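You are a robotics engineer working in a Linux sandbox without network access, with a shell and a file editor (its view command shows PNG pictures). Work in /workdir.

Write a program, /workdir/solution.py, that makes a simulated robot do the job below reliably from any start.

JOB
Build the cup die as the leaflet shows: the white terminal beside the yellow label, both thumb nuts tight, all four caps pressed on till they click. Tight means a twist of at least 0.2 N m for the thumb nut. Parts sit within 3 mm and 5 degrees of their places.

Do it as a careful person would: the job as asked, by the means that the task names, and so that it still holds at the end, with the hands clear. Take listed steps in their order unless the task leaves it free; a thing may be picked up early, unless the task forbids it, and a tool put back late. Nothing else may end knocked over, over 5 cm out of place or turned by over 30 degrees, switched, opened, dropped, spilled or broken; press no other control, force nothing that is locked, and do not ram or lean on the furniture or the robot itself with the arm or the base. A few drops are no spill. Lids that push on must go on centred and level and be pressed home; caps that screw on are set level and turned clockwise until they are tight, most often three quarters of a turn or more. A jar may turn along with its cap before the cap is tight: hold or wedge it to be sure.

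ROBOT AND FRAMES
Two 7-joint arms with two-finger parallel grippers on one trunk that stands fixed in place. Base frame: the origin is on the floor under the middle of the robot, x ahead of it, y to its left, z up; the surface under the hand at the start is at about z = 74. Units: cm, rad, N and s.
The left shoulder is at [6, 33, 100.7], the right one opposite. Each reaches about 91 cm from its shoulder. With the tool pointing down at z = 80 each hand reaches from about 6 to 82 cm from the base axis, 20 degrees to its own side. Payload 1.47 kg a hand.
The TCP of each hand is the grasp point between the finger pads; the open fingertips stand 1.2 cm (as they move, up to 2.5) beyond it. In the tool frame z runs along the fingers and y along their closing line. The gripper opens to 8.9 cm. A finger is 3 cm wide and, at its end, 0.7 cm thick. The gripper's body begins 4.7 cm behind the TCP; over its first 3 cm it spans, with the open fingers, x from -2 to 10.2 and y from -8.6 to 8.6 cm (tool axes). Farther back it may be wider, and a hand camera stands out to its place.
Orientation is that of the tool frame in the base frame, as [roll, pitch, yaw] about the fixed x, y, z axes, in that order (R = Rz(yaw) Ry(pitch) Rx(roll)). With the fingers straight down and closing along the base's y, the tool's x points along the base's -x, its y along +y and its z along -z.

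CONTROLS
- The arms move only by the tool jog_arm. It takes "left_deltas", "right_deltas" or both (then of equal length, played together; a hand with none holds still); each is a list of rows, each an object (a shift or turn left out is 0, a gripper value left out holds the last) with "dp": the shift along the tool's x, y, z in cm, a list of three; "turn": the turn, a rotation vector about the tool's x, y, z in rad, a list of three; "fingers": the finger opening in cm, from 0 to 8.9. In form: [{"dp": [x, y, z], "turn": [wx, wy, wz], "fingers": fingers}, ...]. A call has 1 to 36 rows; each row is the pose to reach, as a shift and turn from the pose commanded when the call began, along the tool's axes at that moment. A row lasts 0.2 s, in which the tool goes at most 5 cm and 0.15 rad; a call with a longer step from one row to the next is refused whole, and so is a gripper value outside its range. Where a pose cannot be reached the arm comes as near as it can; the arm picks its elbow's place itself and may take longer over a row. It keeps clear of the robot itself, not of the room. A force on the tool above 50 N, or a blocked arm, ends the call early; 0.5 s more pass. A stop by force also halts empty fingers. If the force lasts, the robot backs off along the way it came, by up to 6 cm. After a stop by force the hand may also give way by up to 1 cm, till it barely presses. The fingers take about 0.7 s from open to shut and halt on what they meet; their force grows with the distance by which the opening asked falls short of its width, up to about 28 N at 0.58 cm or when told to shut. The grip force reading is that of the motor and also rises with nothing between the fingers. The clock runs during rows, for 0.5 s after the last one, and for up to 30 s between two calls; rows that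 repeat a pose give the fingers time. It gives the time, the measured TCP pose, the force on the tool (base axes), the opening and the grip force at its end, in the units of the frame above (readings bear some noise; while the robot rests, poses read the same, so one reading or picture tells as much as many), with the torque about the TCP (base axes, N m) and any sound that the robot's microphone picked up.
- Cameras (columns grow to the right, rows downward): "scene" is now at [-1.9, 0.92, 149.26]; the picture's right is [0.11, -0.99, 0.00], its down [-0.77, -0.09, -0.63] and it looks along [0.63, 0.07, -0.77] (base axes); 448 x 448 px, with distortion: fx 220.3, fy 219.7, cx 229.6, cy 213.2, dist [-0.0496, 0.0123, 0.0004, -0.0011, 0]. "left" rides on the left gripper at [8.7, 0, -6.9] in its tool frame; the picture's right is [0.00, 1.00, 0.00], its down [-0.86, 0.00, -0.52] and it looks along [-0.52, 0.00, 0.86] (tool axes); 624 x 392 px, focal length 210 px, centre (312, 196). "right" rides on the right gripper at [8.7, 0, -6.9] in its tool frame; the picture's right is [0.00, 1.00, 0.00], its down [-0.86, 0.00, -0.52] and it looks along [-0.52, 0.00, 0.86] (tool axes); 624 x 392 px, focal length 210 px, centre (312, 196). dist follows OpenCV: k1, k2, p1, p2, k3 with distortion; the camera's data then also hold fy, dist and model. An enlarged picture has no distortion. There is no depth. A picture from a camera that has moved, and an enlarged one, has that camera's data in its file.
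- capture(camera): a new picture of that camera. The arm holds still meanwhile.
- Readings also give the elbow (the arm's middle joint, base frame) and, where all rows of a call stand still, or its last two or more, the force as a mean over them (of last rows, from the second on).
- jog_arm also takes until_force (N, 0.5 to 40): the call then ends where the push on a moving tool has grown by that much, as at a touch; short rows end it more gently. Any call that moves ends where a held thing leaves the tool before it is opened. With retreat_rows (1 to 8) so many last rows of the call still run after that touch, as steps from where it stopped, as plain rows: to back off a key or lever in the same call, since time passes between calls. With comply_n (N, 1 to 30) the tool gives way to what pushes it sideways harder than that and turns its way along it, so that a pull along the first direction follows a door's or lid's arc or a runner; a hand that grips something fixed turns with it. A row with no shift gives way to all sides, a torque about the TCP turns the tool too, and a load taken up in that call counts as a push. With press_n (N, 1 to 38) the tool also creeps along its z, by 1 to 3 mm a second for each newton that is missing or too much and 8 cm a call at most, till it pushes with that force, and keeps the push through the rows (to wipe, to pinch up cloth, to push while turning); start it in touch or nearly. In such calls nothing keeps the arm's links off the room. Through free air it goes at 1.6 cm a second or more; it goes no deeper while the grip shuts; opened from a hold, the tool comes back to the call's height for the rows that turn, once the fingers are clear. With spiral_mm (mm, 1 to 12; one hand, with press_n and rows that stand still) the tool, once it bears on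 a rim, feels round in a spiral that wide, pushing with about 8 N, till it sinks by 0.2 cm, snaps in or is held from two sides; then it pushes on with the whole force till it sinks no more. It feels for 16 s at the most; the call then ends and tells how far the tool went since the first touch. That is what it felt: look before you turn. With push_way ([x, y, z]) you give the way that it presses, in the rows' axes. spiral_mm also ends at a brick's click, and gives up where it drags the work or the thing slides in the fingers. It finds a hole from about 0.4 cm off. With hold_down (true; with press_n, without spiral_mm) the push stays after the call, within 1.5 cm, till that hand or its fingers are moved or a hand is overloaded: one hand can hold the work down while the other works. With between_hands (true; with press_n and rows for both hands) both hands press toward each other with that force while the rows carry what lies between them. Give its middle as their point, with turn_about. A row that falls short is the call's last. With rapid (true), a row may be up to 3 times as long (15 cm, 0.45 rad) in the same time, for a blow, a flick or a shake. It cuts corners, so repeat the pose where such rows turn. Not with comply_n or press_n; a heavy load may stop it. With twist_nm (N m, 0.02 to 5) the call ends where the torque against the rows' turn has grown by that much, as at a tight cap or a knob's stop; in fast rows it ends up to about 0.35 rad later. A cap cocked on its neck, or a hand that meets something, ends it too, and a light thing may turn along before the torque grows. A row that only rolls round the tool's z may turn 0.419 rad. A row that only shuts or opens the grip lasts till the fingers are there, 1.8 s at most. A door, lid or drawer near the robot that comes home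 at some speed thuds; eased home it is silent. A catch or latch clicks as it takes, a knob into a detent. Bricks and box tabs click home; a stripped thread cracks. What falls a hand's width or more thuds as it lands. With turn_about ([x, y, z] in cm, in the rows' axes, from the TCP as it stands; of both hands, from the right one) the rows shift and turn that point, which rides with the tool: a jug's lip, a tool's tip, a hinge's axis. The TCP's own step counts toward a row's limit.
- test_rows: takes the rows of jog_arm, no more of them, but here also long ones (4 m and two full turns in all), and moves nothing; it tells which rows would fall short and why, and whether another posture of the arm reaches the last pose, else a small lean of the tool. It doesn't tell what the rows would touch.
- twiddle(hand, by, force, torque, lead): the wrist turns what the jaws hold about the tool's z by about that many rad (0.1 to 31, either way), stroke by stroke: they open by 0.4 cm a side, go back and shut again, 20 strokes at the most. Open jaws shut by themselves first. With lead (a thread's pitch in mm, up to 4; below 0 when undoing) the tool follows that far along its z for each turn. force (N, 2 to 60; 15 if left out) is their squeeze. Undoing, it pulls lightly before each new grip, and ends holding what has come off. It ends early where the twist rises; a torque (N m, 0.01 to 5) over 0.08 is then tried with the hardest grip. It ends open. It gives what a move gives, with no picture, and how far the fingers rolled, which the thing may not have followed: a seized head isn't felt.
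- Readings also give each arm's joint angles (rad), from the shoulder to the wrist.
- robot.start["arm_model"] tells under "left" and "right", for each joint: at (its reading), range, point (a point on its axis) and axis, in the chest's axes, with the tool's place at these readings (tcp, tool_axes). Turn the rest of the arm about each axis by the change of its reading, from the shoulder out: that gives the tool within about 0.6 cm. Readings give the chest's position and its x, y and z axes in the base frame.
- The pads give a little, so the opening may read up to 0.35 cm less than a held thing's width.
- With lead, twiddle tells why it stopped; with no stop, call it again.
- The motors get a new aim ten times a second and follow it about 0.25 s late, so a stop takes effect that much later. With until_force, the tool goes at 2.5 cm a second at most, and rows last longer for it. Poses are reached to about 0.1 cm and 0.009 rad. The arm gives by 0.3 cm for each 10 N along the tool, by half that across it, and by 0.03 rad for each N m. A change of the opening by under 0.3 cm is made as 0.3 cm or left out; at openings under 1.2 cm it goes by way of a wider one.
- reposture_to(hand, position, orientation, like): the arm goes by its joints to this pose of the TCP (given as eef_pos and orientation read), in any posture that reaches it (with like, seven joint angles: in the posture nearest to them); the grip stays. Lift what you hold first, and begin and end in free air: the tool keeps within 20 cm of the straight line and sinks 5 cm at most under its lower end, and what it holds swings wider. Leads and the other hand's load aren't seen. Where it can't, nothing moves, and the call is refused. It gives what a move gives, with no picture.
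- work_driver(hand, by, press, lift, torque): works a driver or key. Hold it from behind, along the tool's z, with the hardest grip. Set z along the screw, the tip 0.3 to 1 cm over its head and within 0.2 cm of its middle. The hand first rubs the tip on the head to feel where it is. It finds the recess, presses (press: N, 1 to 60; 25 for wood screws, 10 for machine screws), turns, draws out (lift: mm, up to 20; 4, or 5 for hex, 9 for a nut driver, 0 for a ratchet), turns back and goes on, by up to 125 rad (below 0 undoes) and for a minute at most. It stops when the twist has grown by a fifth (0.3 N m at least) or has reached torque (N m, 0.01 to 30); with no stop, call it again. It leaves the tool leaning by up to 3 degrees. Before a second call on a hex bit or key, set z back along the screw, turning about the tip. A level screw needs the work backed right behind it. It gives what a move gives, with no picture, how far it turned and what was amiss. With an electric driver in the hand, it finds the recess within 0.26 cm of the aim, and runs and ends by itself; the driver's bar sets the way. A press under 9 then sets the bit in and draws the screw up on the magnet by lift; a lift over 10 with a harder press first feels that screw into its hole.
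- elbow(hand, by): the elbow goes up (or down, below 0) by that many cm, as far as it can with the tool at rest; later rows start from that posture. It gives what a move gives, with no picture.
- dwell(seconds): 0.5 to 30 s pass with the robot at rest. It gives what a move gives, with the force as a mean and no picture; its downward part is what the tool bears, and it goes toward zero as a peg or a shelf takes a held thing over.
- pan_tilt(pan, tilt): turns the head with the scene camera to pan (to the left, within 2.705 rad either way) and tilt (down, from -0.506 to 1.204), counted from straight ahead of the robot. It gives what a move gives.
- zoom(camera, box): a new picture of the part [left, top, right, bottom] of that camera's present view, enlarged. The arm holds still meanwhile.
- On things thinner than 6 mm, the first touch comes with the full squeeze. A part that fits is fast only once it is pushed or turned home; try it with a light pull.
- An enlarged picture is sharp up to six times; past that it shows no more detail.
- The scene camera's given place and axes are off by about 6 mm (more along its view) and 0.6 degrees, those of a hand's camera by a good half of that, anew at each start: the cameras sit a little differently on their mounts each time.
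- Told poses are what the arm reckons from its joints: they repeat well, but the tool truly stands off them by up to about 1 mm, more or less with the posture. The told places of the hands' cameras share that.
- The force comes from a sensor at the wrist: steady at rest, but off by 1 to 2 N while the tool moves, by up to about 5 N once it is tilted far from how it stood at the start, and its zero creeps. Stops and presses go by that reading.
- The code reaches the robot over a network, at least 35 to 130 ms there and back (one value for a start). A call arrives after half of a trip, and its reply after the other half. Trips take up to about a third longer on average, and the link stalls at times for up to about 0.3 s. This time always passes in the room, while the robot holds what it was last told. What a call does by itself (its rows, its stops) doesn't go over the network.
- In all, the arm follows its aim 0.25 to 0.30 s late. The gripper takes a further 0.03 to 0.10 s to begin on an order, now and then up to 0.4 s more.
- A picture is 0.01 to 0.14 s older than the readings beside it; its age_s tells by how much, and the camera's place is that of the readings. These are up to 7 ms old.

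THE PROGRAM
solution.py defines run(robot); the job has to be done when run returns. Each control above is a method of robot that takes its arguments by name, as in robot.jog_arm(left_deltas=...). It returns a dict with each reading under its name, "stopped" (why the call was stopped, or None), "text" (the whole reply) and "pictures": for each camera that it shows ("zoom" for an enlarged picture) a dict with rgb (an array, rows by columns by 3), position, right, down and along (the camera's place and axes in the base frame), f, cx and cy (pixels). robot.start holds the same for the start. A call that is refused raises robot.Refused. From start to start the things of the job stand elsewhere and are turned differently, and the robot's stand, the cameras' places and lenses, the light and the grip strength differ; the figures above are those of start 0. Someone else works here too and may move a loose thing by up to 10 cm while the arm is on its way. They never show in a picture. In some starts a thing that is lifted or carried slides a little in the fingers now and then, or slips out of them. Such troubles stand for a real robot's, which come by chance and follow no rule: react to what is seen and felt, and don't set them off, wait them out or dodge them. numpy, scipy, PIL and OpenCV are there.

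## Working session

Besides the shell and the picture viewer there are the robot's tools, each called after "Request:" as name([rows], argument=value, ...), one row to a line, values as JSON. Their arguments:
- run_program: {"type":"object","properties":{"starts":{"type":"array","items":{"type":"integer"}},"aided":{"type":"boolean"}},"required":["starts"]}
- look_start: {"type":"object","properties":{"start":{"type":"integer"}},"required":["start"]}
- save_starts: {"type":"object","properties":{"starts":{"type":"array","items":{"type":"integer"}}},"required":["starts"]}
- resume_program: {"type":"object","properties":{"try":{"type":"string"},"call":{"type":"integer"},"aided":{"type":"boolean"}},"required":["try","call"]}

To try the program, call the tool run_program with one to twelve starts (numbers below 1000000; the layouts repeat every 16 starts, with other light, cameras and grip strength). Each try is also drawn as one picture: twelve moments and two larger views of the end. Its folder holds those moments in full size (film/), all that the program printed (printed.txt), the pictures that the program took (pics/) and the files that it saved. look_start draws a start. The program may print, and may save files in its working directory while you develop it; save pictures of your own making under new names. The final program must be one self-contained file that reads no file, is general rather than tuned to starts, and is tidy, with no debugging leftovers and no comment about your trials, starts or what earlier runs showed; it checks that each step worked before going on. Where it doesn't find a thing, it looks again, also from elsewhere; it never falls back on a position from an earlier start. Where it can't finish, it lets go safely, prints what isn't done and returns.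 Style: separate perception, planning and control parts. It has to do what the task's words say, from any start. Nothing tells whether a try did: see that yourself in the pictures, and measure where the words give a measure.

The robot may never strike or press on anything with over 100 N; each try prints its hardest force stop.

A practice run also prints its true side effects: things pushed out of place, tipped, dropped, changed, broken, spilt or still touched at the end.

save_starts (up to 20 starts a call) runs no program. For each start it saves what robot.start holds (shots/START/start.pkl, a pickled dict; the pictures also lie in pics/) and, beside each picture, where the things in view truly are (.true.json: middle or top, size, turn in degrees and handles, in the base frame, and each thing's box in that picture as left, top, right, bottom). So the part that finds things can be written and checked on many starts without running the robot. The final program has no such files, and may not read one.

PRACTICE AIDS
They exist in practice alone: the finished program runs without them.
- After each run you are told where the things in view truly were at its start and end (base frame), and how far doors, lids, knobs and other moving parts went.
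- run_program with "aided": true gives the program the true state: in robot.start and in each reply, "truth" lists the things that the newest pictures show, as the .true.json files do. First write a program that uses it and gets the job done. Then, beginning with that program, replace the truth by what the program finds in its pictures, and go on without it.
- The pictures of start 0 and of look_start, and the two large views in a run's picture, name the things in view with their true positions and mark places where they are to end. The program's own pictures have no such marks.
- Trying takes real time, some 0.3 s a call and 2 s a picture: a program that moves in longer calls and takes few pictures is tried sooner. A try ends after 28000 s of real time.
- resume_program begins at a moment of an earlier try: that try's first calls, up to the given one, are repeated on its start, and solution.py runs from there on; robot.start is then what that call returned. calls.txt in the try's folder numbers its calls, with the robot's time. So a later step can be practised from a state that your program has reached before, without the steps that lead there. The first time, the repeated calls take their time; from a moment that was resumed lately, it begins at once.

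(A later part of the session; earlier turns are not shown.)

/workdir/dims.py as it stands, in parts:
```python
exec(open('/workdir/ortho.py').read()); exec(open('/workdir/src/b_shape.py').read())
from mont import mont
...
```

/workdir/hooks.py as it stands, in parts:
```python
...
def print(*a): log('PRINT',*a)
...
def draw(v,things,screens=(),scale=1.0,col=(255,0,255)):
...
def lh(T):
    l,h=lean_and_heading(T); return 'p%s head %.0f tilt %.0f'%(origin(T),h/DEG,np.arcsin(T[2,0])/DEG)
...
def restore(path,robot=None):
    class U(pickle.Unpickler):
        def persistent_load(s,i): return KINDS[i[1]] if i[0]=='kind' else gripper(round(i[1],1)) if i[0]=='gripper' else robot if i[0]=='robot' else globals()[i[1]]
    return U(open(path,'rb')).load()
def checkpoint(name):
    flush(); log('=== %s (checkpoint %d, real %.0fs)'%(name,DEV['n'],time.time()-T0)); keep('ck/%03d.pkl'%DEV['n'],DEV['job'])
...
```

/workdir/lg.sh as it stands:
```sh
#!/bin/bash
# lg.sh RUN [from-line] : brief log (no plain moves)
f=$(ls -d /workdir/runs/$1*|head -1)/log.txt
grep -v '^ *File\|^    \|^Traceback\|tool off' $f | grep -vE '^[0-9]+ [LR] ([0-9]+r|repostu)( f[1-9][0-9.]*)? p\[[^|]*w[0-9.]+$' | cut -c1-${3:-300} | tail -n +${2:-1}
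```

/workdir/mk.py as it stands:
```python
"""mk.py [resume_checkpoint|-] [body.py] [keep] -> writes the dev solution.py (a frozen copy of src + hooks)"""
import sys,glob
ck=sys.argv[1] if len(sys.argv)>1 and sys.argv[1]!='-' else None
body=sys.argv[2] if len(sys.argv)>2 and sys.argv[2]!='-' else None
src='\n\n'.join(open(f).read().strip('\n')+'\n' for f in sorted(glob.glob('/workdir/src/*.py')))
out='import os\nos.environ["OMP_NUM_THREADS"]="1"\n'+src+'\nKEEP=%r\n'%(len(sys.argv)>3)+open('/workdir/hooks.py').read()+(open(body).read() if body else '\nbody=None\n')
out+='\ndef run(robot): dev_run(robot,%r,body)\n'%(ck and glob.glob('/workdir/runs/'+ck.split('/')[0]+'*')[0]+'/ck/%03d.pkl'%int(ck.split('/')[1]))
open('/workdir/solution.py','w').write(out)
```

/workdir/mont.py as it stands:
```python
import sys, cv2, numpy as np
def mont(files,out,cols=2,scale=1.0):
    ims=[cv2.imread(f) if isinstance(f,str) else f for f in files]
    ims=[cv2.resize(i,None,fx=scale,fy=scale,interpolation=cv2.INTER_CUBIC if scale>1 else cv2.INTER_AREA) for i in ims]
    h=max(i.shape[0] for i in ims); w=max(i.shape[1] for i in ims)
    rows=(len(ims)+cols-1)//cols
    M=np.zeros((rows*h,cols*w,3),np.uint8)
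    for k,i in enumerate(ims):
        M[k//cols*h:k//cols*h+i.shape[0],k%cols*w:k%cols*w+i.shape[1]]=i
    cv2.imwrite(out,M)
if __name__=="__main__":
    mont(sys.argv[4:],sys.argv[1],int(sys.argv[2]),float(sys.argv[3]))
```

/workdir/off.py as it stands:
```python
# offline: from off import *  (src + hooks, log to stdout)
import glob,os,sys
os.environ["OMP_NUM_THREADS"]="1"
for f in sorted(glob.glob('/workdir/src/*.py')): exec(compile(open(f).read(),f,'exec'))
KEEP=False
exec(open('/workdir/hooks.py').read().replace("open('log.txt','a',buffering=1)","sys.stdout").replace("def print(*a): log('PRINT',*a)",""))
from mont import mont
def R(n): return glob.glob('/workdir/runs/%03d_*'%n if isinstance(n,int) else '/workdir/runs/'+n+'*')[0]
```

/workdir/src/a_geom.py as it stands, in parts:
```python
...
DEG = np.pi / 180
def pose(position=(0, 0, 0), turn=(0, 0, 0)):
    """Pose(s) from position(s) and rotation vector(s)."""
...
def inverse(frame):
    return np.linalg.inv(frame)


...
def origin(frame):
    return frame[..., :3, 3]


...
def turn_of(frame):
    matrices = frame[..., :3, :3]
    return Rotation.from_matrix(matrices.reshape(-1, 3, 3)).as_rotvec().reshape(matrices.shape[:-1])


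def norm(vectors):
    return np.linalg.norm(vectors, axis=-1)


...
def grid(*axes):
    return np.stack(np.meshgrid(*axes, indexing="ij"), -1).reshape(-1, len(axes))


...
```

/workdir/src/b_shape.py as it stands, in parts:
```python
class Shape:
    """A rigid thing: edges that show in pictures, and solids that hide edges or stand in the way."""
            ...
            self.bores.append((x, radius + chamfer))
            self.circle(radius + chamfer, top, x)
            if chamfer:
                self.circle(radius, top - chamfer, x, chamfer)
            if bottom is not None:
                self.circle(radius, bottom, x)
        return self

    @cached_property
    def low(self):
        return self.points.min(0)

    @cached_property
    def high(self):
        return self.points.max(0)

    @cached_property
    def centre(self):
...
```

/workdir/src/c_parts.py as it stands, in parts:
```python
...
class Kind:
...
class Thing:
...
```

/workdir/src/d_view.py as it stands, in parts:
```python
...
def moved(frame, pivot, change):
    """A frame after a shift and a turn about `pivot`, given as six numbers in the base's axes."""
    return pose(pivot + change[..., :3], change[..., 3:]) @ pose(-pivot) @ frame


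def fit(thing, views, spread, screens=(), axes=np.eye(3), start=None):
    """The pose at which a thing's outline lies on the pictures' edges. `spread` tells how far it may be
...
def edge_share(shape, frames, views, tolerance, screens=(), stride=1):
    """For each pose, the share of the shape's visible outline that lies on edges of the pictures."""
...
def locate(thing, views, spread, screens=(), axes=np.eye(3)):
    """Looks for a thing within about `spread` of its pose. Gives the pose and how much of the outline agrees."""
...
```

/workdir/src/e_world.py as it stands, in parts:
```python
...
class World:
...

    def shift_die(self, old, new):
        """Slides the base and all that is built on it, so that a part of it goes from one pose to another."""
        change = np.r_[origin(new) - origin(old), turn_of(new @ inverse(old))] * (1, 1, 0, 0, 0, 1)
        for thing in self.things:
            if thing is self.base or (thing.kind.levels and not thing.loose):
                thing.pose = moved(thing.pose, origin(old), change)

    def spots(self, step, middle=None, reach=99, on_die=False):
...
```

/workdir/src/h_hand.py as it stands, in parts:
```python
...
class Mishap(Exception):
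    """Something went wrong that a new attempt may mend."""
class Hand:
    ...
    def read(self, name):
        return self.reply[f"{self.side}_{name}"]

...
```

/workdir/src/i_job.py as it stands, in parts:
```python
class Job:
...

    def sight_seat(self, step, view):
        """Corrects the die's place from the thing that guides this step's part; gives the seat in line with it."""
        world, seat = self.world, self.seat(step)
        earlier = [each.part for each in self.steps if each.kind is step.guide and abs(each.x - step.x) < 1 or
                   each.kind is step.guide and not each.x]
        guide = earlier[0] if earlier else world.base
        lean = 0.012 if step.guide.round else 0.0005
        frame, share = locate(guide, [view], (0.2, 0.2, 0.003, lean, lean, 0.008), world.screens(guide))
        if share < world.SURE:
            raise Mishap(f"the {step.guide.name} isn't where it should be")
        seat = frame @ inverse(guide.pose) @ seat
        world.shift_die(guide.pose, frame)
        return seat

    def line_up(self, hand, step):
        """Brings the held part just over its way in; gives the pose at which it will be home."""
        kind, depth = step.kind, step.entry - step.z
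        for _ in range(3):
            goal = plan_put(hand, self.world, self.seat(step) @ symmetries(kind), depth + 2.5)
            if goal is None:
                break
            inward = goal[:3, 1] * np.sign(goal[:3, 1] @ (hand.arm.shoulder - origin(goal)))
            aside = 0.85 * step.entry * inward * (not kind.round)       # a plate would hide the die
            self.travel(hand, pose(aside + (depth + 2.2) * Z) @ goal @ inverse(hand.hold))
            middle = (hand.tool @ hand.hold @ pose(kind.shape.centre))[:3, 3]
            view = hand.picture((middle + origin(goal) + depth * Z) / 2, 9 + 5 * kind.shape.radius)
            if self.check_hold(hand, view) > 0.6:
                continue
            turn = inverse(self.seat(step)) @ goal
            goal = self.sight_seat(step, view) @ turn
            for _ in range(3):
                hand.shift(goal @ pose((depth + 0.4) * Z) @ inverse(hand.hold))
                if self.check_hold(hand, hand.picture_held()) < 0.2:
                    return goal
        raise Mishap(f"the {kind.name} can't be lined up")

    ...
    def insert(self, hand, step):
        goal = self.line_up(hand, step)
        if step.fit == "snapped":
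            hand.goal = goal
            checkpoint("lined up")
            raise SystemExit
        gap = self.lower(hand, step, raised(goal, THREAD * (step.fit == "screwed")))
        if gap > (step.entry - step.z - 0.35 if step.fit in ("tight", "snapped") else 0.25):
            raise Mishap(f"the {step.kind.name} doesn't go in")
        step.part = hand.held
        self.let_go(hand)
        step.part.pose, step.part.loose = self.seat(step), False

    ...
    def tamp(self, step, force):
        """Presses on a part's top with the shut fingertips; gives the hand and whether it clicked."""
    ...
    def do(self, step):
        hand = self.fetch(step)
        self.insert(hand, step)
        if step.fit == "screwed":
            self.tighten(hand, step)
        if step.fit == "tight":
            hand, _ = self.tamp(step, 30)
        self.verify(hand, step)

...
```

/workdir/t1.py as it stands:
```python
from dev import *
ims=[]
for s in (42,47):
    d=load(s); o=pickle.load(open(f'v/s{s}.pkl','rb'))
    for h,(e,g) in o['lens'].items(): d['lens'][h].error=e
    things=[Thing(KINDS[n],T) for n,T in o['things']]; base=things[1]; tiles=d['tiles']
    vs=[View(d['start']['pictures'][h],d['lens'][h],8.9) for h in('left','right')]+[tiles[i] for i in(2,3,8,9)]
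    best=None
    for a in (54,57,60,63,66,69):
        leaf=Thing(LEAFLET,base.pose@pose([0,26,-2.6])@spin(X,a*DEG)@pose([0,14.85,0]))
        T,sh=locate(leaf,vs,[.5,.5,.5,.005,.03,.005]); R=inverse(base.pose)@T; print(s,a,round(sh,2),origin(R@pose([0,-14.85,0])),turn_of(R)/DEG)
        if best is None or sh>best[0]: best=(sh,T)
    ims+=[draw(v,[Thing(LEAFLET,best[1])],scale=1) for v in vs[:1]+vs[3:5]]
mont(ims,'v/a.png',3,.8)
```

```bash
cd /workdir; ./lg.sh 018 | tail -12; ls runs/018_start0/o
```

```text
   plan_pick left cost 2.2 direct True p[74.55 8.07 78.03] head -90 tilt 0 hold [0. -0.25 2.81] 0.8s
   refine punch plate merit 0.96 at [74.6 8.04 75.8 ] lean 0.0
   refine punch plate merit 0.96 at [74.6 8.05 75.8 ] lean 0.0
367 L 4r until_=5 p[74.54 8. 77.95] F[-0.1 0.1 -0.7] w5.57
368 L 1r f0.0 p[74.49 7.99 77.95] F[-0.3 -0.2 -0.7] w4.22
   held 0.97 d[-0.07 -0.01 0.07] turn[0. -0.4 -0.1]
   plan_put p[53.38 8.06 87.22] head -90 tilt -0 0.1s
   held 0.97 d[-0.02 -0. 0.02] turn[0. 0.2 0. ]
   locate[sight_seat] die base share 0.30 d[0.16 -0.01 -0. ] turn[-0. -0. 0.5]
<run_path>.Mishap: the die base isn't where it should be

=== end (checkpoint 371, real 1097s)
363.jpg
363.pkl
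365.jpg
365.pkl
369.jpg
369.pkl
371.jpg
371.pkl
```

View /workdir/runs/018_start0/o/371.jpg

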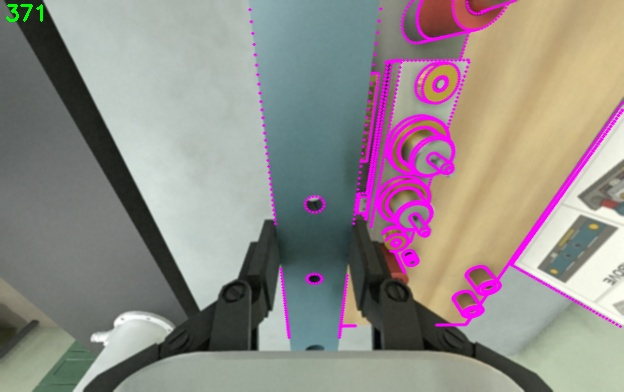

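```bash
cd /workdir; python - <<'E'
p='src/b_shape.py'; s=open(p).read()
s=s.replace('''    @cached_property
    def low(self):''','''    def join(self, other, x, z):
        """Adds another shape at this x and height."""
        shift = np.array([x, 0, z])
        self.points = np.r_[self.points, other.points + shift]
        self.tangents = np.r_[self.tangents, other.tangents]
        self.depths = np.r_[self.depths, other.depths]
        self.boxes += [(low + shift, high + shift) for low, high in other.boxes]
        self.drums += [(at + x, z0 + z, r0, z1 + z, r1) for at, z0, r0, z1, r1 in other.drums]
        return self

    @cached_property
    def low(self):''')
open(p,'w').write(s)
p='src/e_world.py'; s=open(p).read()
s=s.replace('''    def shift_die(self, old, new):
        """Slides the base and all that is built on it, so that a part of it goes from one pose to another."""
        change = np.r_[origin(new) - origin(old), turn_of(new @ inverse(old))] * (1, 1, 0, 0, 0, 1)
        for thing in self.things:
            if thing is self.base or (thing.kind.levels and not thing.loose):
                thing.pose = moved(thing.pose, origin(old), change)
''','''    def built(self):
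        """The base and the parts that are in their places on it."""
        return [self.base] + [thing for thing in self.things if thing.kind.levels and not thing.loose]

    def sight_die(self, views, reach=0.2, without=None):
        """Corrects the place of the die, which may slide on the tray as a whole; gives whether it was seen."""
        parts, shape, old = [thing for thing in self.built() if thing is not without], Shape(), self.base.pose
        for part in parts:
            shape.join(part.kind.shape, *origin(inverse(old) @ part.pose)[::2])
        die, screens = Thing(Kind("die", shape, "steel"), old), self.screens(*parts)
        if reach > 1:
            shifts = np.arange(-reach, reach, 0.8)
            frames = moved(old, origin(old), grid(shifts, shifts, [0], [0], [0], np.arange(-0.5, 0.51, 0.1)))
            merits = [edge_share(shape, some, views, 0.4, stride=len(shape.points) // 80)
                      for some in np.array_split(frames, 40)]
            die.pose, reach = frames[np.concatenate(merits).argmax()], 0.5
        frame, share = locate(die, views, reach * np.array([1, 1, 0.015, 0.0025, 0.0025, 0.05]), screens)
        if share > self.SURE:
            change = np.r_[origin(frame) - origin(old), turn_of(frame @ inverse(old))] * (1, 1, 0, 0, 0, 1)
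            for thing in self.built():
                thing.pose = moved(thing.pose, origin(old), change)
        return share > self.SURE
''')
open(p,'w').write(s)
p='src/i_job.py'; s=open(p).read()
a=s.index('    def sight_seat'); b=s.index('    def line_up')
s=s[:a]+'''    def sight_seat(self, step, view):
        """The seat of this step's part, in line with the thing that guides it in."""
        world = self.world
        if not world.sight_die([view]):
            raise Mishap("the die isn't where it was")
        seat = self.seat(step)
        guide = min((thing for thing in world.built() if thing.kind is step.guide),
                    key=lambda thing: norm(origin(thing.pose) - origin(seat)))
        lean = 0.012 if step.guide.round else 0.0005
        frame = fit(guide, [view], (0.08, 0.08, 0.003, lean, lean, 0.004), world.screens(guide))
        print("guide", origin(frame) - origin(guide.pose), turn_of(frame @ inverse(guide.pose)) / DEG)
        return frame @ inverse(guide.pose) @ seat

'''+s[b:]
s=s.replace('''        if step.fit == "snapped":
            hand.goal = goal
            checkpoint("lined up")
            raise SystemExit
''','')
s=s.replace('''        if step.fit == "tight":
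            hand, _ = self.tamp(step, 30)
''','''        if step.fit in ("tight", "snapped"):
            hand, _ = self.tamp(step, 30 if step.fit == "tight" else 46)
''')
open(p,'w').write(s)
E
cat > /tmp/t.py <<'E'
from off import *
import time
for n in (371,):
    d=restore(R(18)+'/o/%03d.pkl'%n); job,view=d['job'],d['view']
    st=[s for s in job.steps if s.part is None][0]
    t=time.time(); print(job.sight_seat(st,view)[:3,3],time.time()-t)
    for sh in [(6,-7,.2),(-4,3,-.3)]:
        d=restore(R(18)+'/o/%03d.pkl'%n); job,view=d['job'],d['view']; W=job.world; o=origin(W.base.pose).copy()
        for th in W.built(): th.pose=moved(th.pose,o,np.array([sh[0],sh[1],0,0,0,sh[2]]))
        t=time.time(); print(W.sight_die([view],12),origin(W.base.pose)-o,time.time()-t)
E
PYTHONPATH=. python /tmp/t.py
```

```text
Traceback (most recent call last):
  File "/tmp/t.py", line 1, in <module>
    from off import *
  File "/workdir/off.py", line 4, in <module>
    for f in sorted(glob.glob('/workdir/src/*.py')): exec(compile(open(f).read(),f,'exec'))
                                                     ~~~~^^^^^^^^^^^^^^^^^^^^^^^^^^^^^^^^^^
  File "/workdir/src/a_geom.py", line 11, in <module>
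    import cv2
ModuleNotFoundError: No module named 'cv2'
```

```bash
cd /workdir; cp /tmp/t.py t1.py; python t1.py
```

```text
   locate[sight_die] die share 0.63 d[0.14 0.03 -0. ] turn[-0. 0. 0.6]
guide [ 0.02 -0.03 -0.  ] [-0.    0.   -0.04]
[53.59  8.11 84.4 ] 0.45543742179870605
   locate[sight_die] die share 0.64 d[-0.25 -0.17 -0. ] turn[-0. 0. 0.9]
True [0.15 0.03 0.  ] 2.058075428009033
   locate[sight_die] die share 0.64 d[0.15 0.23 -0. ] turn[-0. 0. 0.8]
True [0.15 0.03 0.  ] 2.049659490585327
```

```bash
cd /workdir; cat > t1.py <<'E'
from off import *
d=restore(R(18)+'/o/371.pkl'); job,view=d['job'],d['view']
print(turn_of(job.world.base.pose)/DEG, origin(job.world.base.pose))
job.world.sight_die([view]); print(turn_of(job.world.base.pose)/DEG, origin(job.world.base.pose))
E
python t1.py; python mk.py 017/359 - keep
```

```text
[  0.     0.01 -90.03] [53.43  8.11 76.8 ]
   locate[sight_die] die share 0.63 d[0.14 0.03 -0. ] turn[-0. 0. 0.6]
[  0.     0.01 -89.44] [53.57  8.14 76.8 ]
```

Request:
resume_program(try="017_start0", call=359, aided=true)

```text
start 0: the program ran to its end; ended at 1452 s after 163 calls; force stops 0; side effects: none; picture: runs/019_start0/film.png
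truly, at the start (base frame, cm): insulating plate middle [40.0, 31.1, 75.1], turned -17.0 degrees; heater plate middle [59.4, 36.0, 75.8], turned -90.0 degrees; cavity block middle [68.7, 46.0, 76.3], turned 79.0 degrees; punch plate middle [74.5, 8.0, 75.8], turned -90.0 degrees; ejector plug middle [43.1, -7.2, 75.0], turned 165.0 degrees; cup punch middle [64.8, 22.4, 78.7], turned 134.0 degrees; draw ring middle [65.5, 3.5, 75.7], turned -90.0 degrees; guide pillar middle [73.5, -14.5, 80.7], turned -90.0 degrees; rubber spring middle [66.0, -13.5, 77.5], turned -90.0 degrees; ejector plug middle [49.5, -17.0, 76.2], turned -90.0 degrees; cup punch middle [65.5, 11.5, 78.7], turned -90.0 degrees; draw ring middle [65.5, -4.7, 75.7], turned -90.0 degrees; guide pillar middle [73.5, -21.5, 80.7], turned -90.0 degrees; rubber spring middle [75.9, -26.3, 77.5], turned -176.0 degrees; thumb nut middle [49.5, -22.5, 76.0], turned 90.0 degrees; punch cap middle [60.0, -9.6, 76.0], turned 60.0 degrees
truly, at the end (base frame, cm): insulating plate middle [53.6, 8.1, 77.2], turned -90.0 degrees; heater plate middle [52.9, 8.1, 78.2], turned -90.0 degrees; cavity block middle [53.5, 8.1, 79.9], turned 90.0 degrees; punch plate middle [53.4, 8.0, 85.0], turned -90.0 degrees; cup punch middle [53.5, 5.1, 83.1], turned 74.0 degrees; draw ring middle [53.5, 11.0, 81.5], turned -90.0 degrees; guide pillar middle [53.5, 20.4, 82.3], turned -60.0 degrees; rubber spring middle [53.5, 20.4, 82.1], turned -45.0 degrees; cup punch middle [53.5, 11.0, 83.1], turned -150.0 degrees; draw ring middle [53.5, 5.2, 81.5], turned -134.0 degrees; guide pillar middle [53.5, -4.3, 82.3], turned -76.0 degrees; rubber spring middle [53.5, -4.4, 82.1], turned 168.0 degrees; thumb nut middle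 [53.5, 15.9, 81.8], turned 98.0 degrees; punch cap middle [53.5, 11.0, 86.5], turned 59.0 degrees; pillar cap middle [53.5, 20.4, 87.4], turned 90.0 degrees; thumb nut middle [53.5, 0.1, 81.8], turned 103.0 degrees
```

```bash
cd /workdir; ./lg.sh 019 1 220
```

```text
=== punch plate (checkpoint 359, real 0s)
   plan_pick left cost 2.2 direct True p[74.55 8.07 78.03] head -90 tilt 0 hold [0. -0.25 2.81] 0.7s
   refine punch plate merit 0.94 at [74.57 8.04 75.8 ] lean 0.0 err[0.07 0.04 0. ]
   refine punch plate merit 0.96 at [74.58 8.05 75.8 ] lean 0.0 err[0.08 0.05 0. ]
368 L 4r until_=5 p[74.53 8.06 77.95] F[0.2 0.3 -0.6] w5.57
369 L 1r f0.0 p[74.48 8.05 77.95] F[0.6 -0.3 -0.7] w4.22
   held 0.98 d[-0.05 -0. 0.05] turn[0. -0.1 -0.1] err[0.09 0.07 0. ]
   plan_put p[53.39 8.12 87.22] head -90 tilt 0 0.0s
   held 0.97 d[-0.01 0. 0.02] turn[0. 0.1 0. ] err[0.14 0.07 0.03]
   locate[sight_die] die share 0.62 d[0.09 -0. -0. ] turn[-0. -0. 0.4]
PRINT guide [0.05 -0.01 -0. ] [-0. -0. 0.06]
   held 0.97 d[-0.02 -0. 0.03] turn[0. 0.2 0. ] err[0.06 0.06 -0. ]
375 L 36r until_=3 p[53.48 8.12 89.56] F[0.1 0.2 -3. ] w4.22 STOP 15: touch
PRINT gap 2.39 [0.1 -0.1 1.2 0.02 -0.01 -0.01]
377 L 23r until_=3 p[53.53 8.02 87.36] F[0.7 0.1 -3.1] w4.22 STOP 20: touch
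PRINT gap 0.19 [0.7 -0.2 1.1 0.11 -0.02 -0.02]
379 L 5r until_=3 p[53.51 8.14 87.31] F[0.4 -0.7 -2.1] w4.22 STOP 4: touch
PRINT gap 0.14 [0.4 -1. 2.1 0.08 -0.05 -0.02]
   locate[verify] punch plate share 0.88 d[0.08 0. 0.1 ] turn[0.5 0.1 0.1] err[0.1 0.01 -0. ]
PRINT verify 0.8783644513639828 [-0.01 0.07 0.1 ]
=== left pillar cap (checkpoint 382, real 99s)
   plan_pick right cost 2.4 direct True p[57.38 -22.24 78.07] head -120 tilt 8 hold [-0.18 0. 2.87] 0.9s
   refine pillar cap merit 0.80 at [57.49 -22.07 76.05] lean 0.0 err[-0.01 -0.07 0.05]
   refine pillar cap merit 0.81 at [57.47 -22.08 76.05] lean 0.0 err[-0.03 -0.08 0.05]
390 R 5r until_=5 p[57.36 -22.21 78.06] F[-1.3 -0.4 -0.7] w4.00
391 R 1r f0.0 p[57.33 -22.21 78.17] F[-1.4 -0.5 -0.4] w2.50
   held 0.97 d[-0.42 -0.02 0.56] turn[0. 0. 0.] err[0. -0.03 0.14]
   plan_put p[53.32 20.26 89.47] head -120 tilt 8 0.1s
   held 0.97 d[-0.01 0. 0.01] turn[-0. 0.1 -0. ] err[-0.02 -0.04 0.15]
   locate[sight_die] die share 0.85 d[-0.06 -0.12 -0. ] turn[-0. 0. -0.4]
PRINT guide [0.04 0. 0. ] [0. 0. 0.18]
   held 0.96 d[0.01 0. -0. ] turn[-0. 0.5 -0. ] err[0. -0.01 0.12]
397 R 11r until_=3 p[53.3 20.21 89.66] F[-1. -0.4 -0.7] w2.50 STOP 10: touch
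PRINT gap 0.13 [0.3 -0.1 0.4 0. 0.02 0.01]
402 L 1r f0.0 p[53.36 20.23 92.36] F[0.4 0.3 -0.7] w0.00
403 L 12r until_=3 p[53.36 20.26 90.83] F[0.6 0.1 0. ] w0.00 STOP 10: touch
407 L 4r p[53.38 20.24 90.67] F[-0.5 -0.4 23.3] w0.00 | heard: snap
PRINT tamp 0.13809034249298502 -0.060931262532506025 False
   locate[verify] pillar cap share 0.92 d[-0.19 -0.09 -0.45] turn[-0. 0. 0.] err[-0.21 -0.1 -0.35]
PRINT verify 0.9240900193460242 [0.09 -0.19 -0.45]
=== right pillar cap (checkpoint 415, real 198s)
   plan_pick right cost 1.8 direct True p[57.49 -28.02 78.09] head 180 tilt -0 hold [-0. 0. 2.89] 0.8s
   refine pillar cap merit 0.78 at [57.45 -27.98 76.05] lean 0.0
   refine pillar cap merit 0.80 at [57.45 -27.97 76.05] lean 0.0
423 R 5r until_=5 p[57.42 -27.96 78.08] F[-0.7 0.1 -0.7] w4.00
424 R 1r f0.0 p[57.43 -27.97 78.09] F[-0.5 -0.1 -0.8] w2.50
   held 0.81 d[-0.36 -0.03 0.44] turn[0.1 0.4 -0. ]
   plan_put p[53.38 -4.44 89.49] head -165 tilt 0 0.1s
   held 0.93 d[-0.07 -0. 0.06] turn[0.1 -0.1 -0. ]
   locate[sight_die] die share 0.57 d[0.07 0.01 -0. ] turn[0. 0. 0.1]
PRINT guide [-0.02 0.06 0. ] [0. 0.01 0.19]
   held 0.95 d[-0.01 -0. 0.01] turn[0. 0. -0.]
430 R 11r until_=3 p[53.52 -4.26 90.49] F[-1. 0.2 -0.2] w2.50 STOP 6: touch
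PRINT gap 0.98 [0.1 0.4 0.6 -0.07 0.02 0. ]
432 R 7r until_=3 p[53.49 -4.3 89.61] F[-0.9 -0.5 -0.4] w2.50 STOP 6: touch
PRINT gap 0.10 [0.2 -0.3 0.4 0.03 0.04 0. ]
435 R 1r f0.0 p[53.5 -4.32 92.45] F[-0.7 -0.1 -0.7] w0.00
436 R 12r until_=3 p[53.57 -4.27 90.83] F[-1. 0. -0.1] w0.00 STOP 12: touch
439 R 4r p[53.46 -4.31 90.67] F[-2.1 -0.8 15.7] w0.00 | heard: snap
PRINT tamp 0.03451386258114342 -0.17852943460253812 False
   locate[verify] pillar cap share 0.86 d[-0.13 -0.06 -0.16] turn[-0.7 0. 0. ]
PRINT verify 0.8567073282385455 [0.07 -0.13 -0.16]
=== left punch cap (checkpoint 450, real 311s)
   plan_pick right cost 2.1 direct True p[60.23 -9.82 78.08] head 135 tilt -8 hold [0.13 0. 2.89] 0.5s
   refine punch cap merit 0.83 at [60.09 -9.59 76.05] lean 0.0 err[0.09 0.01 0.05]
   refine punch cap merit 0.71 at [60.09 -9.57 76.05] lean 0.0 err[0.09 0.03 0.05]
456 R 5r until_=5 p[60.32 -9.73 78.07] F[-1.2 -0.6 -0.6] w3.17
457 R 1r f0.0 p[60.29 -9.73 78.04] F[-0.8 -0.7 -0.8] w1.76
   held 0.91 d[-0.05 -0. 0.03] turn[0. -0.7 -0. ] err[-0.04 0.01 -0.06]
   plan_put p[53.76 10.62 88.5 ] head 135 tilt -8 0.1s
   held 0.94 d[-0.16 -0. 0.14] turn[0. -0.7 -0. ] err[0.03 0.06 -0.07]
   locate[sight_die] die share 0.79 d[0.06 -0.17 -0. ] turn[-0. -0. 0.1]
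PRINT guide [-0.05 -0.03 0. ] [-0.01 0.01 -0.36]
   held 0.93 d[0.02 0. -0.02] turn[-0. 0.2 0. ] err[-0.15 0.17 -0.18]
463 R 11r until_=3 p[53.85 10.36 89.61] F[-0.7 -0.3 -0.3] w1.76 STOP 6: touch
PRINT gap 0.93 [0.3 0.2 0.4 -0.02 0.05 0.01]
465 R 7r until_=3 p[53.88 10.35 89.58] F[-0.7 -0.7 0.2] w1.76 STOP 4: touch
PRINT gap 0.90 [0.3 -0.2 0.9 0.01 0.07 0.02]
467 R 7r until_=3 p[53.89 10.34 89.57] F[-0.8 -0.4 0.2] w1.76 STOP 3: touch
PRINT gap 0.89 [0.2 0.1 0.9 0. 0.04 0.01]
468 R 10r press_=10 spiral=4 p[53.59 10.8 88.6 ] F[-0.6 -1. -0.2] w1.76 STOP 10: it sank and bears again, or is held from two sides | the right tool went since the first touch: [-0.3, 0.45, -0.95]
469 R 4r until_=3 p[53.68 10.75 88.61] F[-1.4 0.2 -0.2] w1.76 STOP 4: touch
PRINT gap -0.07 [-0.4 0.7 0.5 -0.03 0.03 0.01]
472 R 1r f0.0 p[53.56 10.74 91.38] F[-0.8 0. -0.7] w0.00
473 R 12r until_=3 p[53.59 10.78 89.88] F[-0.9 -0.1 -0.2] w0.00 STOP 11: touch
477 R 4r p[53.49 10.74 89.74] F[-0.1 0. 18.6] w0.00 | heard: snap
482 R 4r p[53.54 10.63 89.79] F[-2.2 -1.9 2.4] w0.00 STOP 4: the arm was blocked | stops so far: 1
PRINT tamp 0.10490507945279093 0.012555397603506435 False
483 R 4r p[53.49 10.73 91.61] F[-1. -0.2 -0.7] w0.00 | stops so far: 1
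   locate[verify] punch cap share 0.95 d[-0.15 0.26 -0.08] turn[0.2 0.3 0. ] err[-0.07 0. -0.13]
PRINT verify 0.9501720361655243 [-0.27 -0.15 -0.08]
=== right punch cap (checkpoint 484, real 489s)
   plan_pick right cost 1.3 direct True p[57.55 -16.49 78.6 ] head -165 tilt -0 hold [0. -0. 3.4] 0.7s
485 R 18r f8.9 p[57.52 -16.5 83.43] F[-0.9 0. -0.6] w8.90 | stops so far: 1
   refine punch cap merit 0.94 at [57.54 -16.5 76.05] lean 0.0
487 R 5r f3.2 p[57.56 -16.46 79.95] F[-0.6 -0.1 -0.8] w3.20 | stops so far: 1
   refine punch cap merit 0.91 at [57.54 -16.48 76.05] lean 0.0
489 R 3r p[57.56 -16.45 79.85] F[-0.7 -0.1 -0.8] w3.20 | stops so far: 1
490 R 4r until_=5 p[57.56 -16.45 78.67] F[-0.8 -0.2 -0.6] w3.20 | stops so far: 1
491 R 1r f0.0 p[57.57 -16.44 78.66] F[-0.7 -0.2 -0.7] w1.76 | stops so far: 1
   held 0.92 d[-0.22 -0. 0.2 ] turn[-0. -1.4 0. ]
   plan_put p[53.63 4.91 89.03] head -150 tilt -0 0.1s
493 R 19r p[53.62 5.07 92.38] F[-0.7 -0.3 -0.6] w1.76 | stops so far: 1
   held 0.90 d[-0.05 0. 0.04] turn[0. -0.2 0. ]
   locate[sight_die] die share 0.79 d[-0.07 0.18 -0. ] turn[0. -0. -0.1]
PRINT guide [0.02 -0.03 -0. ] [0. -0.01 -0.24]
495 R 4r p[53.55 5.13 90.58] F[-0.7 0. -0.9] w1.76 | stops so far: 1
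   held 0.90 d[-0.01 0. 0.01] turn[0. -0.2 0. ]
497 R 11r until_=3 p[53.61 5.17 89.82] F[-0.7 0.2 -1. ] w1.76 STOP 7: touch | stops so far: 1
PRINT gap 0.77 [0. 0.2 -0.1 0.02 0. 0. ]
498 R 20r p[53.48 5.07 89.72] F[0.3 2. -0.6] w1.76 | stops so far: 1
499 R 6r until_=3 p[53.55 5.12 89.26] F[-0.3 -0.2 0.3] w1.76 STOP 5: touch | stops so far: 1
PRINT gap 0.21 [0.4 -0.2 1.2 0.1 -0.06 -0.01]
500 R 3r p[53.53 5.12 89.25] F[0.6 -0.2 2.3] w1.76 | stops so far: 1
501 R 3r p[53.55 5.13 89.25] F[-1.2 -0.4 5.1] w1.76 | stops so far: 1
502 R 3r p[53.55 5.13 89.24] F[-0.8 -0.6 7.8] w1.76 | stops so far: 1
503 R 3r p[53.51 5.14 89.24] F[0.4 0.6 9.5] w1.76 | stops so far: 1
504 R 2r p[53.5 5.13 89.23] F[-0.8 -0.1 12.3] w1.76 | stops so far: 1
505 R 2r p[53.48 5.12 89.22] F[0.1 0.1 13.1] w1.76 | stops so far: 1
506 R 4r p[53.47 5.12 89.25] F[1.9 2.1 0.5] w1.76 | stops so far: 1
507 R 1r f2.6 p[53.39 5.08 89.22] F[-0.9 -0.2 -0.8] w2.56 | stops so far: 1
508 R 8r p[53.41 5.07 91.36] F[-1.1 0.1 -0.8] w2.56 | stops so far: 1
509 R 1r f0.0 p[53.41 5.07 91.36] F[-0.9 0.1 -0.7] w0.00 | stops so far: 1
510 R 12r until_=3 p[53.4 5.12 89.89] F[-1. -0.4 0.2] w0.00 STOP 10: touch | stops so far: 1
511 R 4r p[53.43 5.16 89.88] F[-2.8 -2. 5.6] w0.00 | stops so far: 1
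512 R 4r p[53.39 5.13 89.86] F[-1.6 -0.5 10.5] w0.00 | stops so far: 1
513 R 4r p[53.37 5.13 89.85] F[-1.9 -1.5 15.7] w0.00 | stops so far: 1
514 R 4r p[53.33 5.07 89.72] F[-0.5 -1.2 20.6] w0.00 | heard: snap / stops so far: 1
515 R 4r p[53.32 5.06 89.72] F[-0.2 -0.4 24.8] w0.00 | stops so far: 1
516 R 4r p[53.31 5.05 89.71] F[-0.3 -0.5 29.4] w0.00 | stops so far: 1
517 R 4r p[53.3 5.04 89.71] F[-0.9 -1. 35.7] w0.00 | stops so far: 1
518 R 4r p[53.29 5.03 89.7 ] F[-1.2 -0.9 40.6] w0.00 | stops so far: 1
519 R 3r p[53.25 5. 89.73] F[-1.5 -0.8 45.3] w0.00 | stops so far: 1
520 R 2r p[53.32 4.99 89.78] F[-2.3 -1.7 2.1] w0.00 STOP 2: the arm was blocked | stops so far: 2
PRINT tamp 0.146177046417299 0.029353924680989962 False
521 R 4r p[53.28 5. 91.65] F[-1.1 0. -0.6] w0.00 | stops so far: 2
   locate[verify] punch cap share 0.96 d[-0.1 -0.08 -0.12] turn[-0.1 0.3 0. ]
PRINT verify 0.9556279882844336 [0.08 -0.11 -0.12]
=== end (checkpoint 522, real 638s)
```

View /workdir/runs/019_start0/film.png

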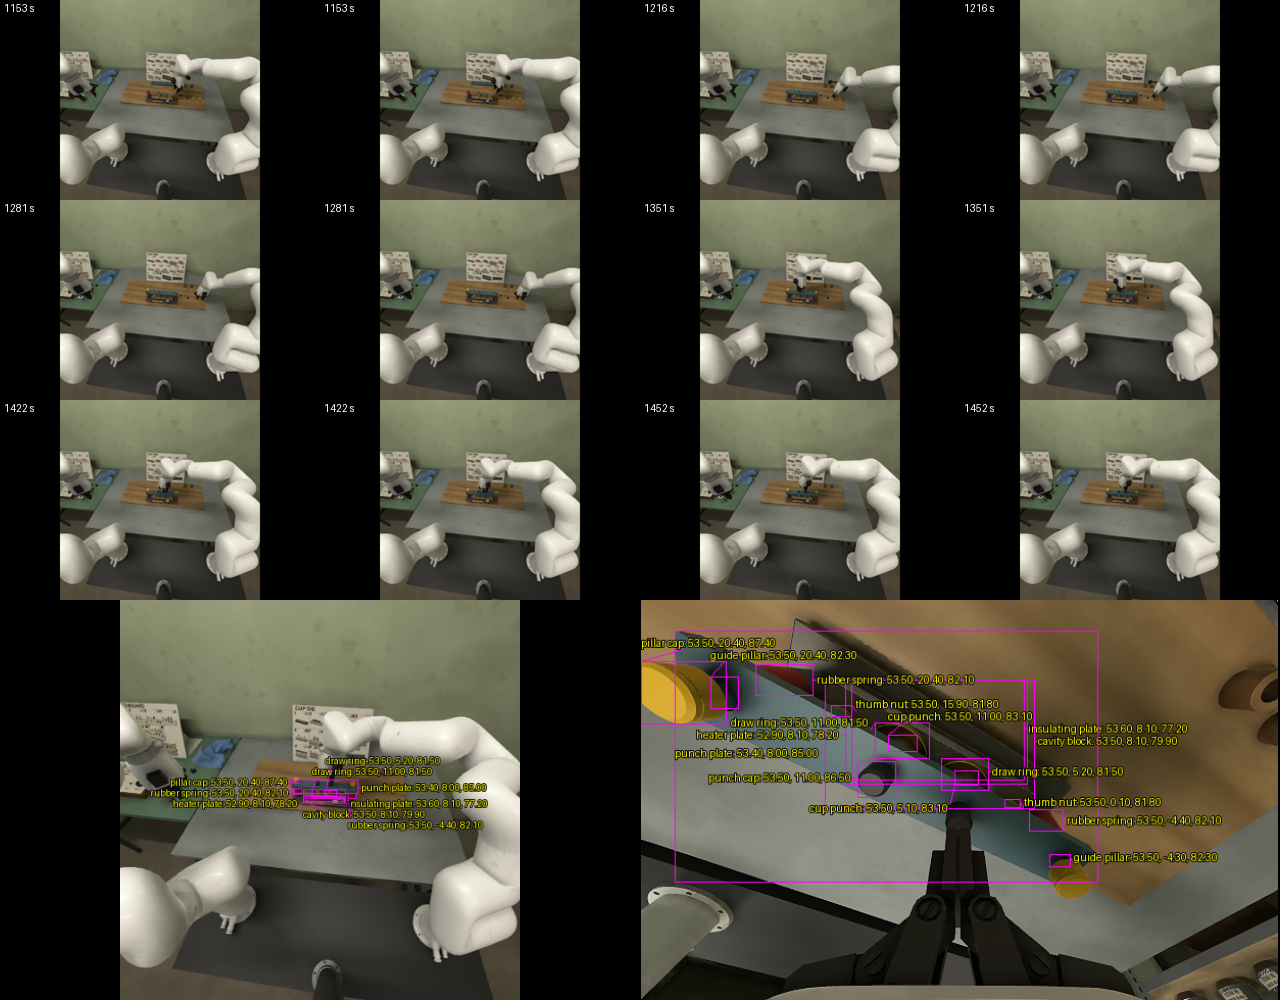

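```bash
cd /workdir; ls runs/019_start0/o/*.pkl | tr '\n' ' ' | sed 's#runs/019_start0/o/##g'; cat > t1.py <<'E'
from off import *
import builtins
from glob import glob as G
for f in sorted(G(R(19)+'/o/*.pkl')):
    d=restore(f); job,view,h=d['job'],d['view'],d['hand']; W=job.world
    if norm(origin(h.tool)[:2]-origin(W.base.pose)[:2])>15 or origin(h.tool)[2]<88: continue
    parts=W.built(); shape=Shape(); old=W.base.pose
    for p in parts: shape.join(p.kind.shape,*origin(inverse(old)@p.pose)[::2])
    true=pose((53.5,8.06,76.8),-np.pi/2*Z)
    die=Thing(Kind('die',shape,'steel'),true); sc=W.screens(*parts)
    a=fit(die,[view],(.3,.3,.003,.0005,.0005,.01),sc); b=fit(die,[view],(.3,.3,.5,.0005,.0005,.01),sc); c=fit(die,[view],(.3,.3,.5,.02,.02,.02),sc)
    print(f[-7:-4],h.side,lh(h.tool),origin(a)-origin(true),origin(b)-origin(true),origin(c)-origin(true),turn_of(c@inverse(true))/DEG)
for h in job.hands: print(origin(h.lens.error),turn_of(h.lens.error)/DEG)
E
python t1.py
```

```text
364.pkl 366.pkl 370.pkl 372.pkl 374.pkl 382.pkl 386.pkl 388.pkl 392.pkl 394.pkl 396.pkl 415.pkl 419.pkl 421.pkl 425.pkl 427.pkl 429.pkl 450.pkl 452.pkl 454.pkl 458.pkl 460.pkl 462.pkl 484.pkl 486.pkl 488.pkl 492.pkl 494.pkl 496.pkl 522.pkl 372 left p[44.09  8.29 92.85] head -90 tilt -0 [0.03 0.04 0.  ] [0.02 0.04 0.01] [0.04 0.06 0.02] [ 0.21 -0.28  0.5 ]
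374 left p[53.52  8.07 91.01] head -90 tilt -0 [0. 0. 0.] [0. 0. 0.] [0. 0. 0.] [0. 0. 0.]
382 left p[53.55  8.13 92.1 ] head -90 tilt 0 [0.09 0.02 0.  ] [0.09 0.13 0.12] [0.09 0.11 0.11] [0.4  0.04 0.4 ]
394 right p[53.47 20.31 92.82] head -120 tilt 8 [-0.03 -0.07 -0.  ] [-0.03 -0.08 -0.04] [-0.04 -0.07 -0.1 ] [0.13 0.11 0.01]
396 right p[53.38 20.14 90.99] head -120 tilt 8 [-0.01 -0.06 -0.  ] [-0.01 -0.07 -0.  ] [-0.02 -0.06  0.01] [0.01 0.09 0.01]
415 left p[53.26 20.19 92.72] head -150 tilt -0 [ 0.06  0.   -0.  ] [ 0.05 -0.   -0.02] [ 0.06 -0.   -0.01] [-0.03  0.01  0.39]
427 right p[53.38 -4.44 92.93] head -165 tilt 0 [ 0.03 -0.05 -0.  ] [ 0.02 -0.05 -0.01] [-0.06 -0.08 -0.02] [-0.22  0.54  0.22]
429 right p[53.47 -4.36 91.  ] head -165 tilt 0 [-0.02  0.01 -0.  ] [-0.07  0.   -0.04] [-0.15  0.   -0.05] [0.13 0.69 0.25]
450 right p[53.23 -4.52 92.81] head -165 tilt 0 [-0.01 -0.01  0.  ] [-0.   -0.01  0.01] [ 0.01 -0.04 -0.02] [-0.24 -0.24  0.2 ]
460 right p[53.75 10.56 91.87] head 135 tilt -8 [ 0.03 -0.05  0.  ] [ 0.01 -0.01 -0.06] [-0.01 -0.09  0.04] [-0.4   0.51  0.03]
462 right p[53.89 10.28 90.19] head 135 tilt -7 [ 0.09 -0.1  -0.  ] [ 0.03 -0.02 -0.11] [ 0.   -0.11  0.02] [-0.34  0.47 -0.  ]
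484 right p[53.5  10.67 91.59] head 135 tilt 0 [ 0.05 -0.03 -0.  ] [ 0.02  0.01 -0.08] [ 0.01 -0.06 -0.03] [-0.39  0.21  0.08]
494 right p[53.65  4.97 92.35] head -150 tilt -0 [ 0.04  0.01 -0.  ] [ 0.01 -0.01 -0.05] [ 0.08 -0.01 -0.04] [ 0.04 -0.45 -0.12]
496 right p[53.59  5.09 90.56] head -150 tilt 0 [-0.   -0.02  0.  ] [-0.01 -0.01 -0.02] [0.09 0.06 0.07] [ 0.5  -0.28 -0.11]
522 right p[53.3   4.93 91.61] head -150 tilt 3 [-0.02 -0.03  0.  ] [ 0.03 -0.03  0.1 ] [0.12 0.06 0.11] [ 0.6  -0.62 -0.28]
[-0.08  0.05 -0.35] [-0.05 -0.1  -0.02]
[ 0.03 -0.05  0.32] [-0.09 -0.07 -0.03]
```

```bash
cd /workdir; cat > t1.py <<'E'
from off import *
from glob import glob as G
for n in (372,374,394,396,427,429,460,462,494,496):
    d=restore(R(19)+'/o/%d.pkl'%n); job,view,h=d['job'],d['view'],d['hand']; W=job.world
    print(n,origin(W.base.pose),turn_of(W.base.pose)/DEG,origin(h.tool@h.hold))
d=restore(R(19)+'/o/460.pkl'); job,view,h=d['job'],d['view'],d['hand']; W=job.world
W.sight_die([view]); print(origin(W.base.pose))
cv2.imwrite('v/a.png',draw(view,W.things,W.screens(),2))
E
python t1.py
```

```text
372 [53.43  8.11 76.8 ] [  0.     0.01 -90.03] [44.14  8.27 90.03]
374 [53.52  8.11 76.8 ] [  0.     0.01 -89.63] [53.56  8.06 88.2 ]
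394 [53.52  8.11 76.8 ] [  0.     0.01 -89.63] [53.58 20.56 90.  ]
396 [53.46  7.99 76.8 ] [  0.     0.01 -90.07] [53.5  20.38 88.17]
427 [53.46  7.99 76.8 ] [  0.     0.01 -90.07] [53.45 -4.41 90.09]
429 [53.53  8.   76.8 ] [  0.     0.01 -89.94] [53.54 -4.33 88.16]
460 [53.53  8.   76.8 ] [  0.     0.01 -89.94] [53.53 10.86 88.98]
462 [53.59  7.84 76.8 ] [  0.     0.01 -89.84] [53.55 10.67 87.17]
494 [53.59  7.84 76.8 ] [  0.     0.01 -89.84] [53.6   5.   88.92]
496 [53.52  8.02 76.8 ] [  0.     0.01 -89.93] [53.57  5.11 87.13]
   locate[sight_die] die share 0.78 d[0.08 -0.16 -0. ] turn[-0. 0. 0.2]
[53.61  7.84 76.8 ]
```

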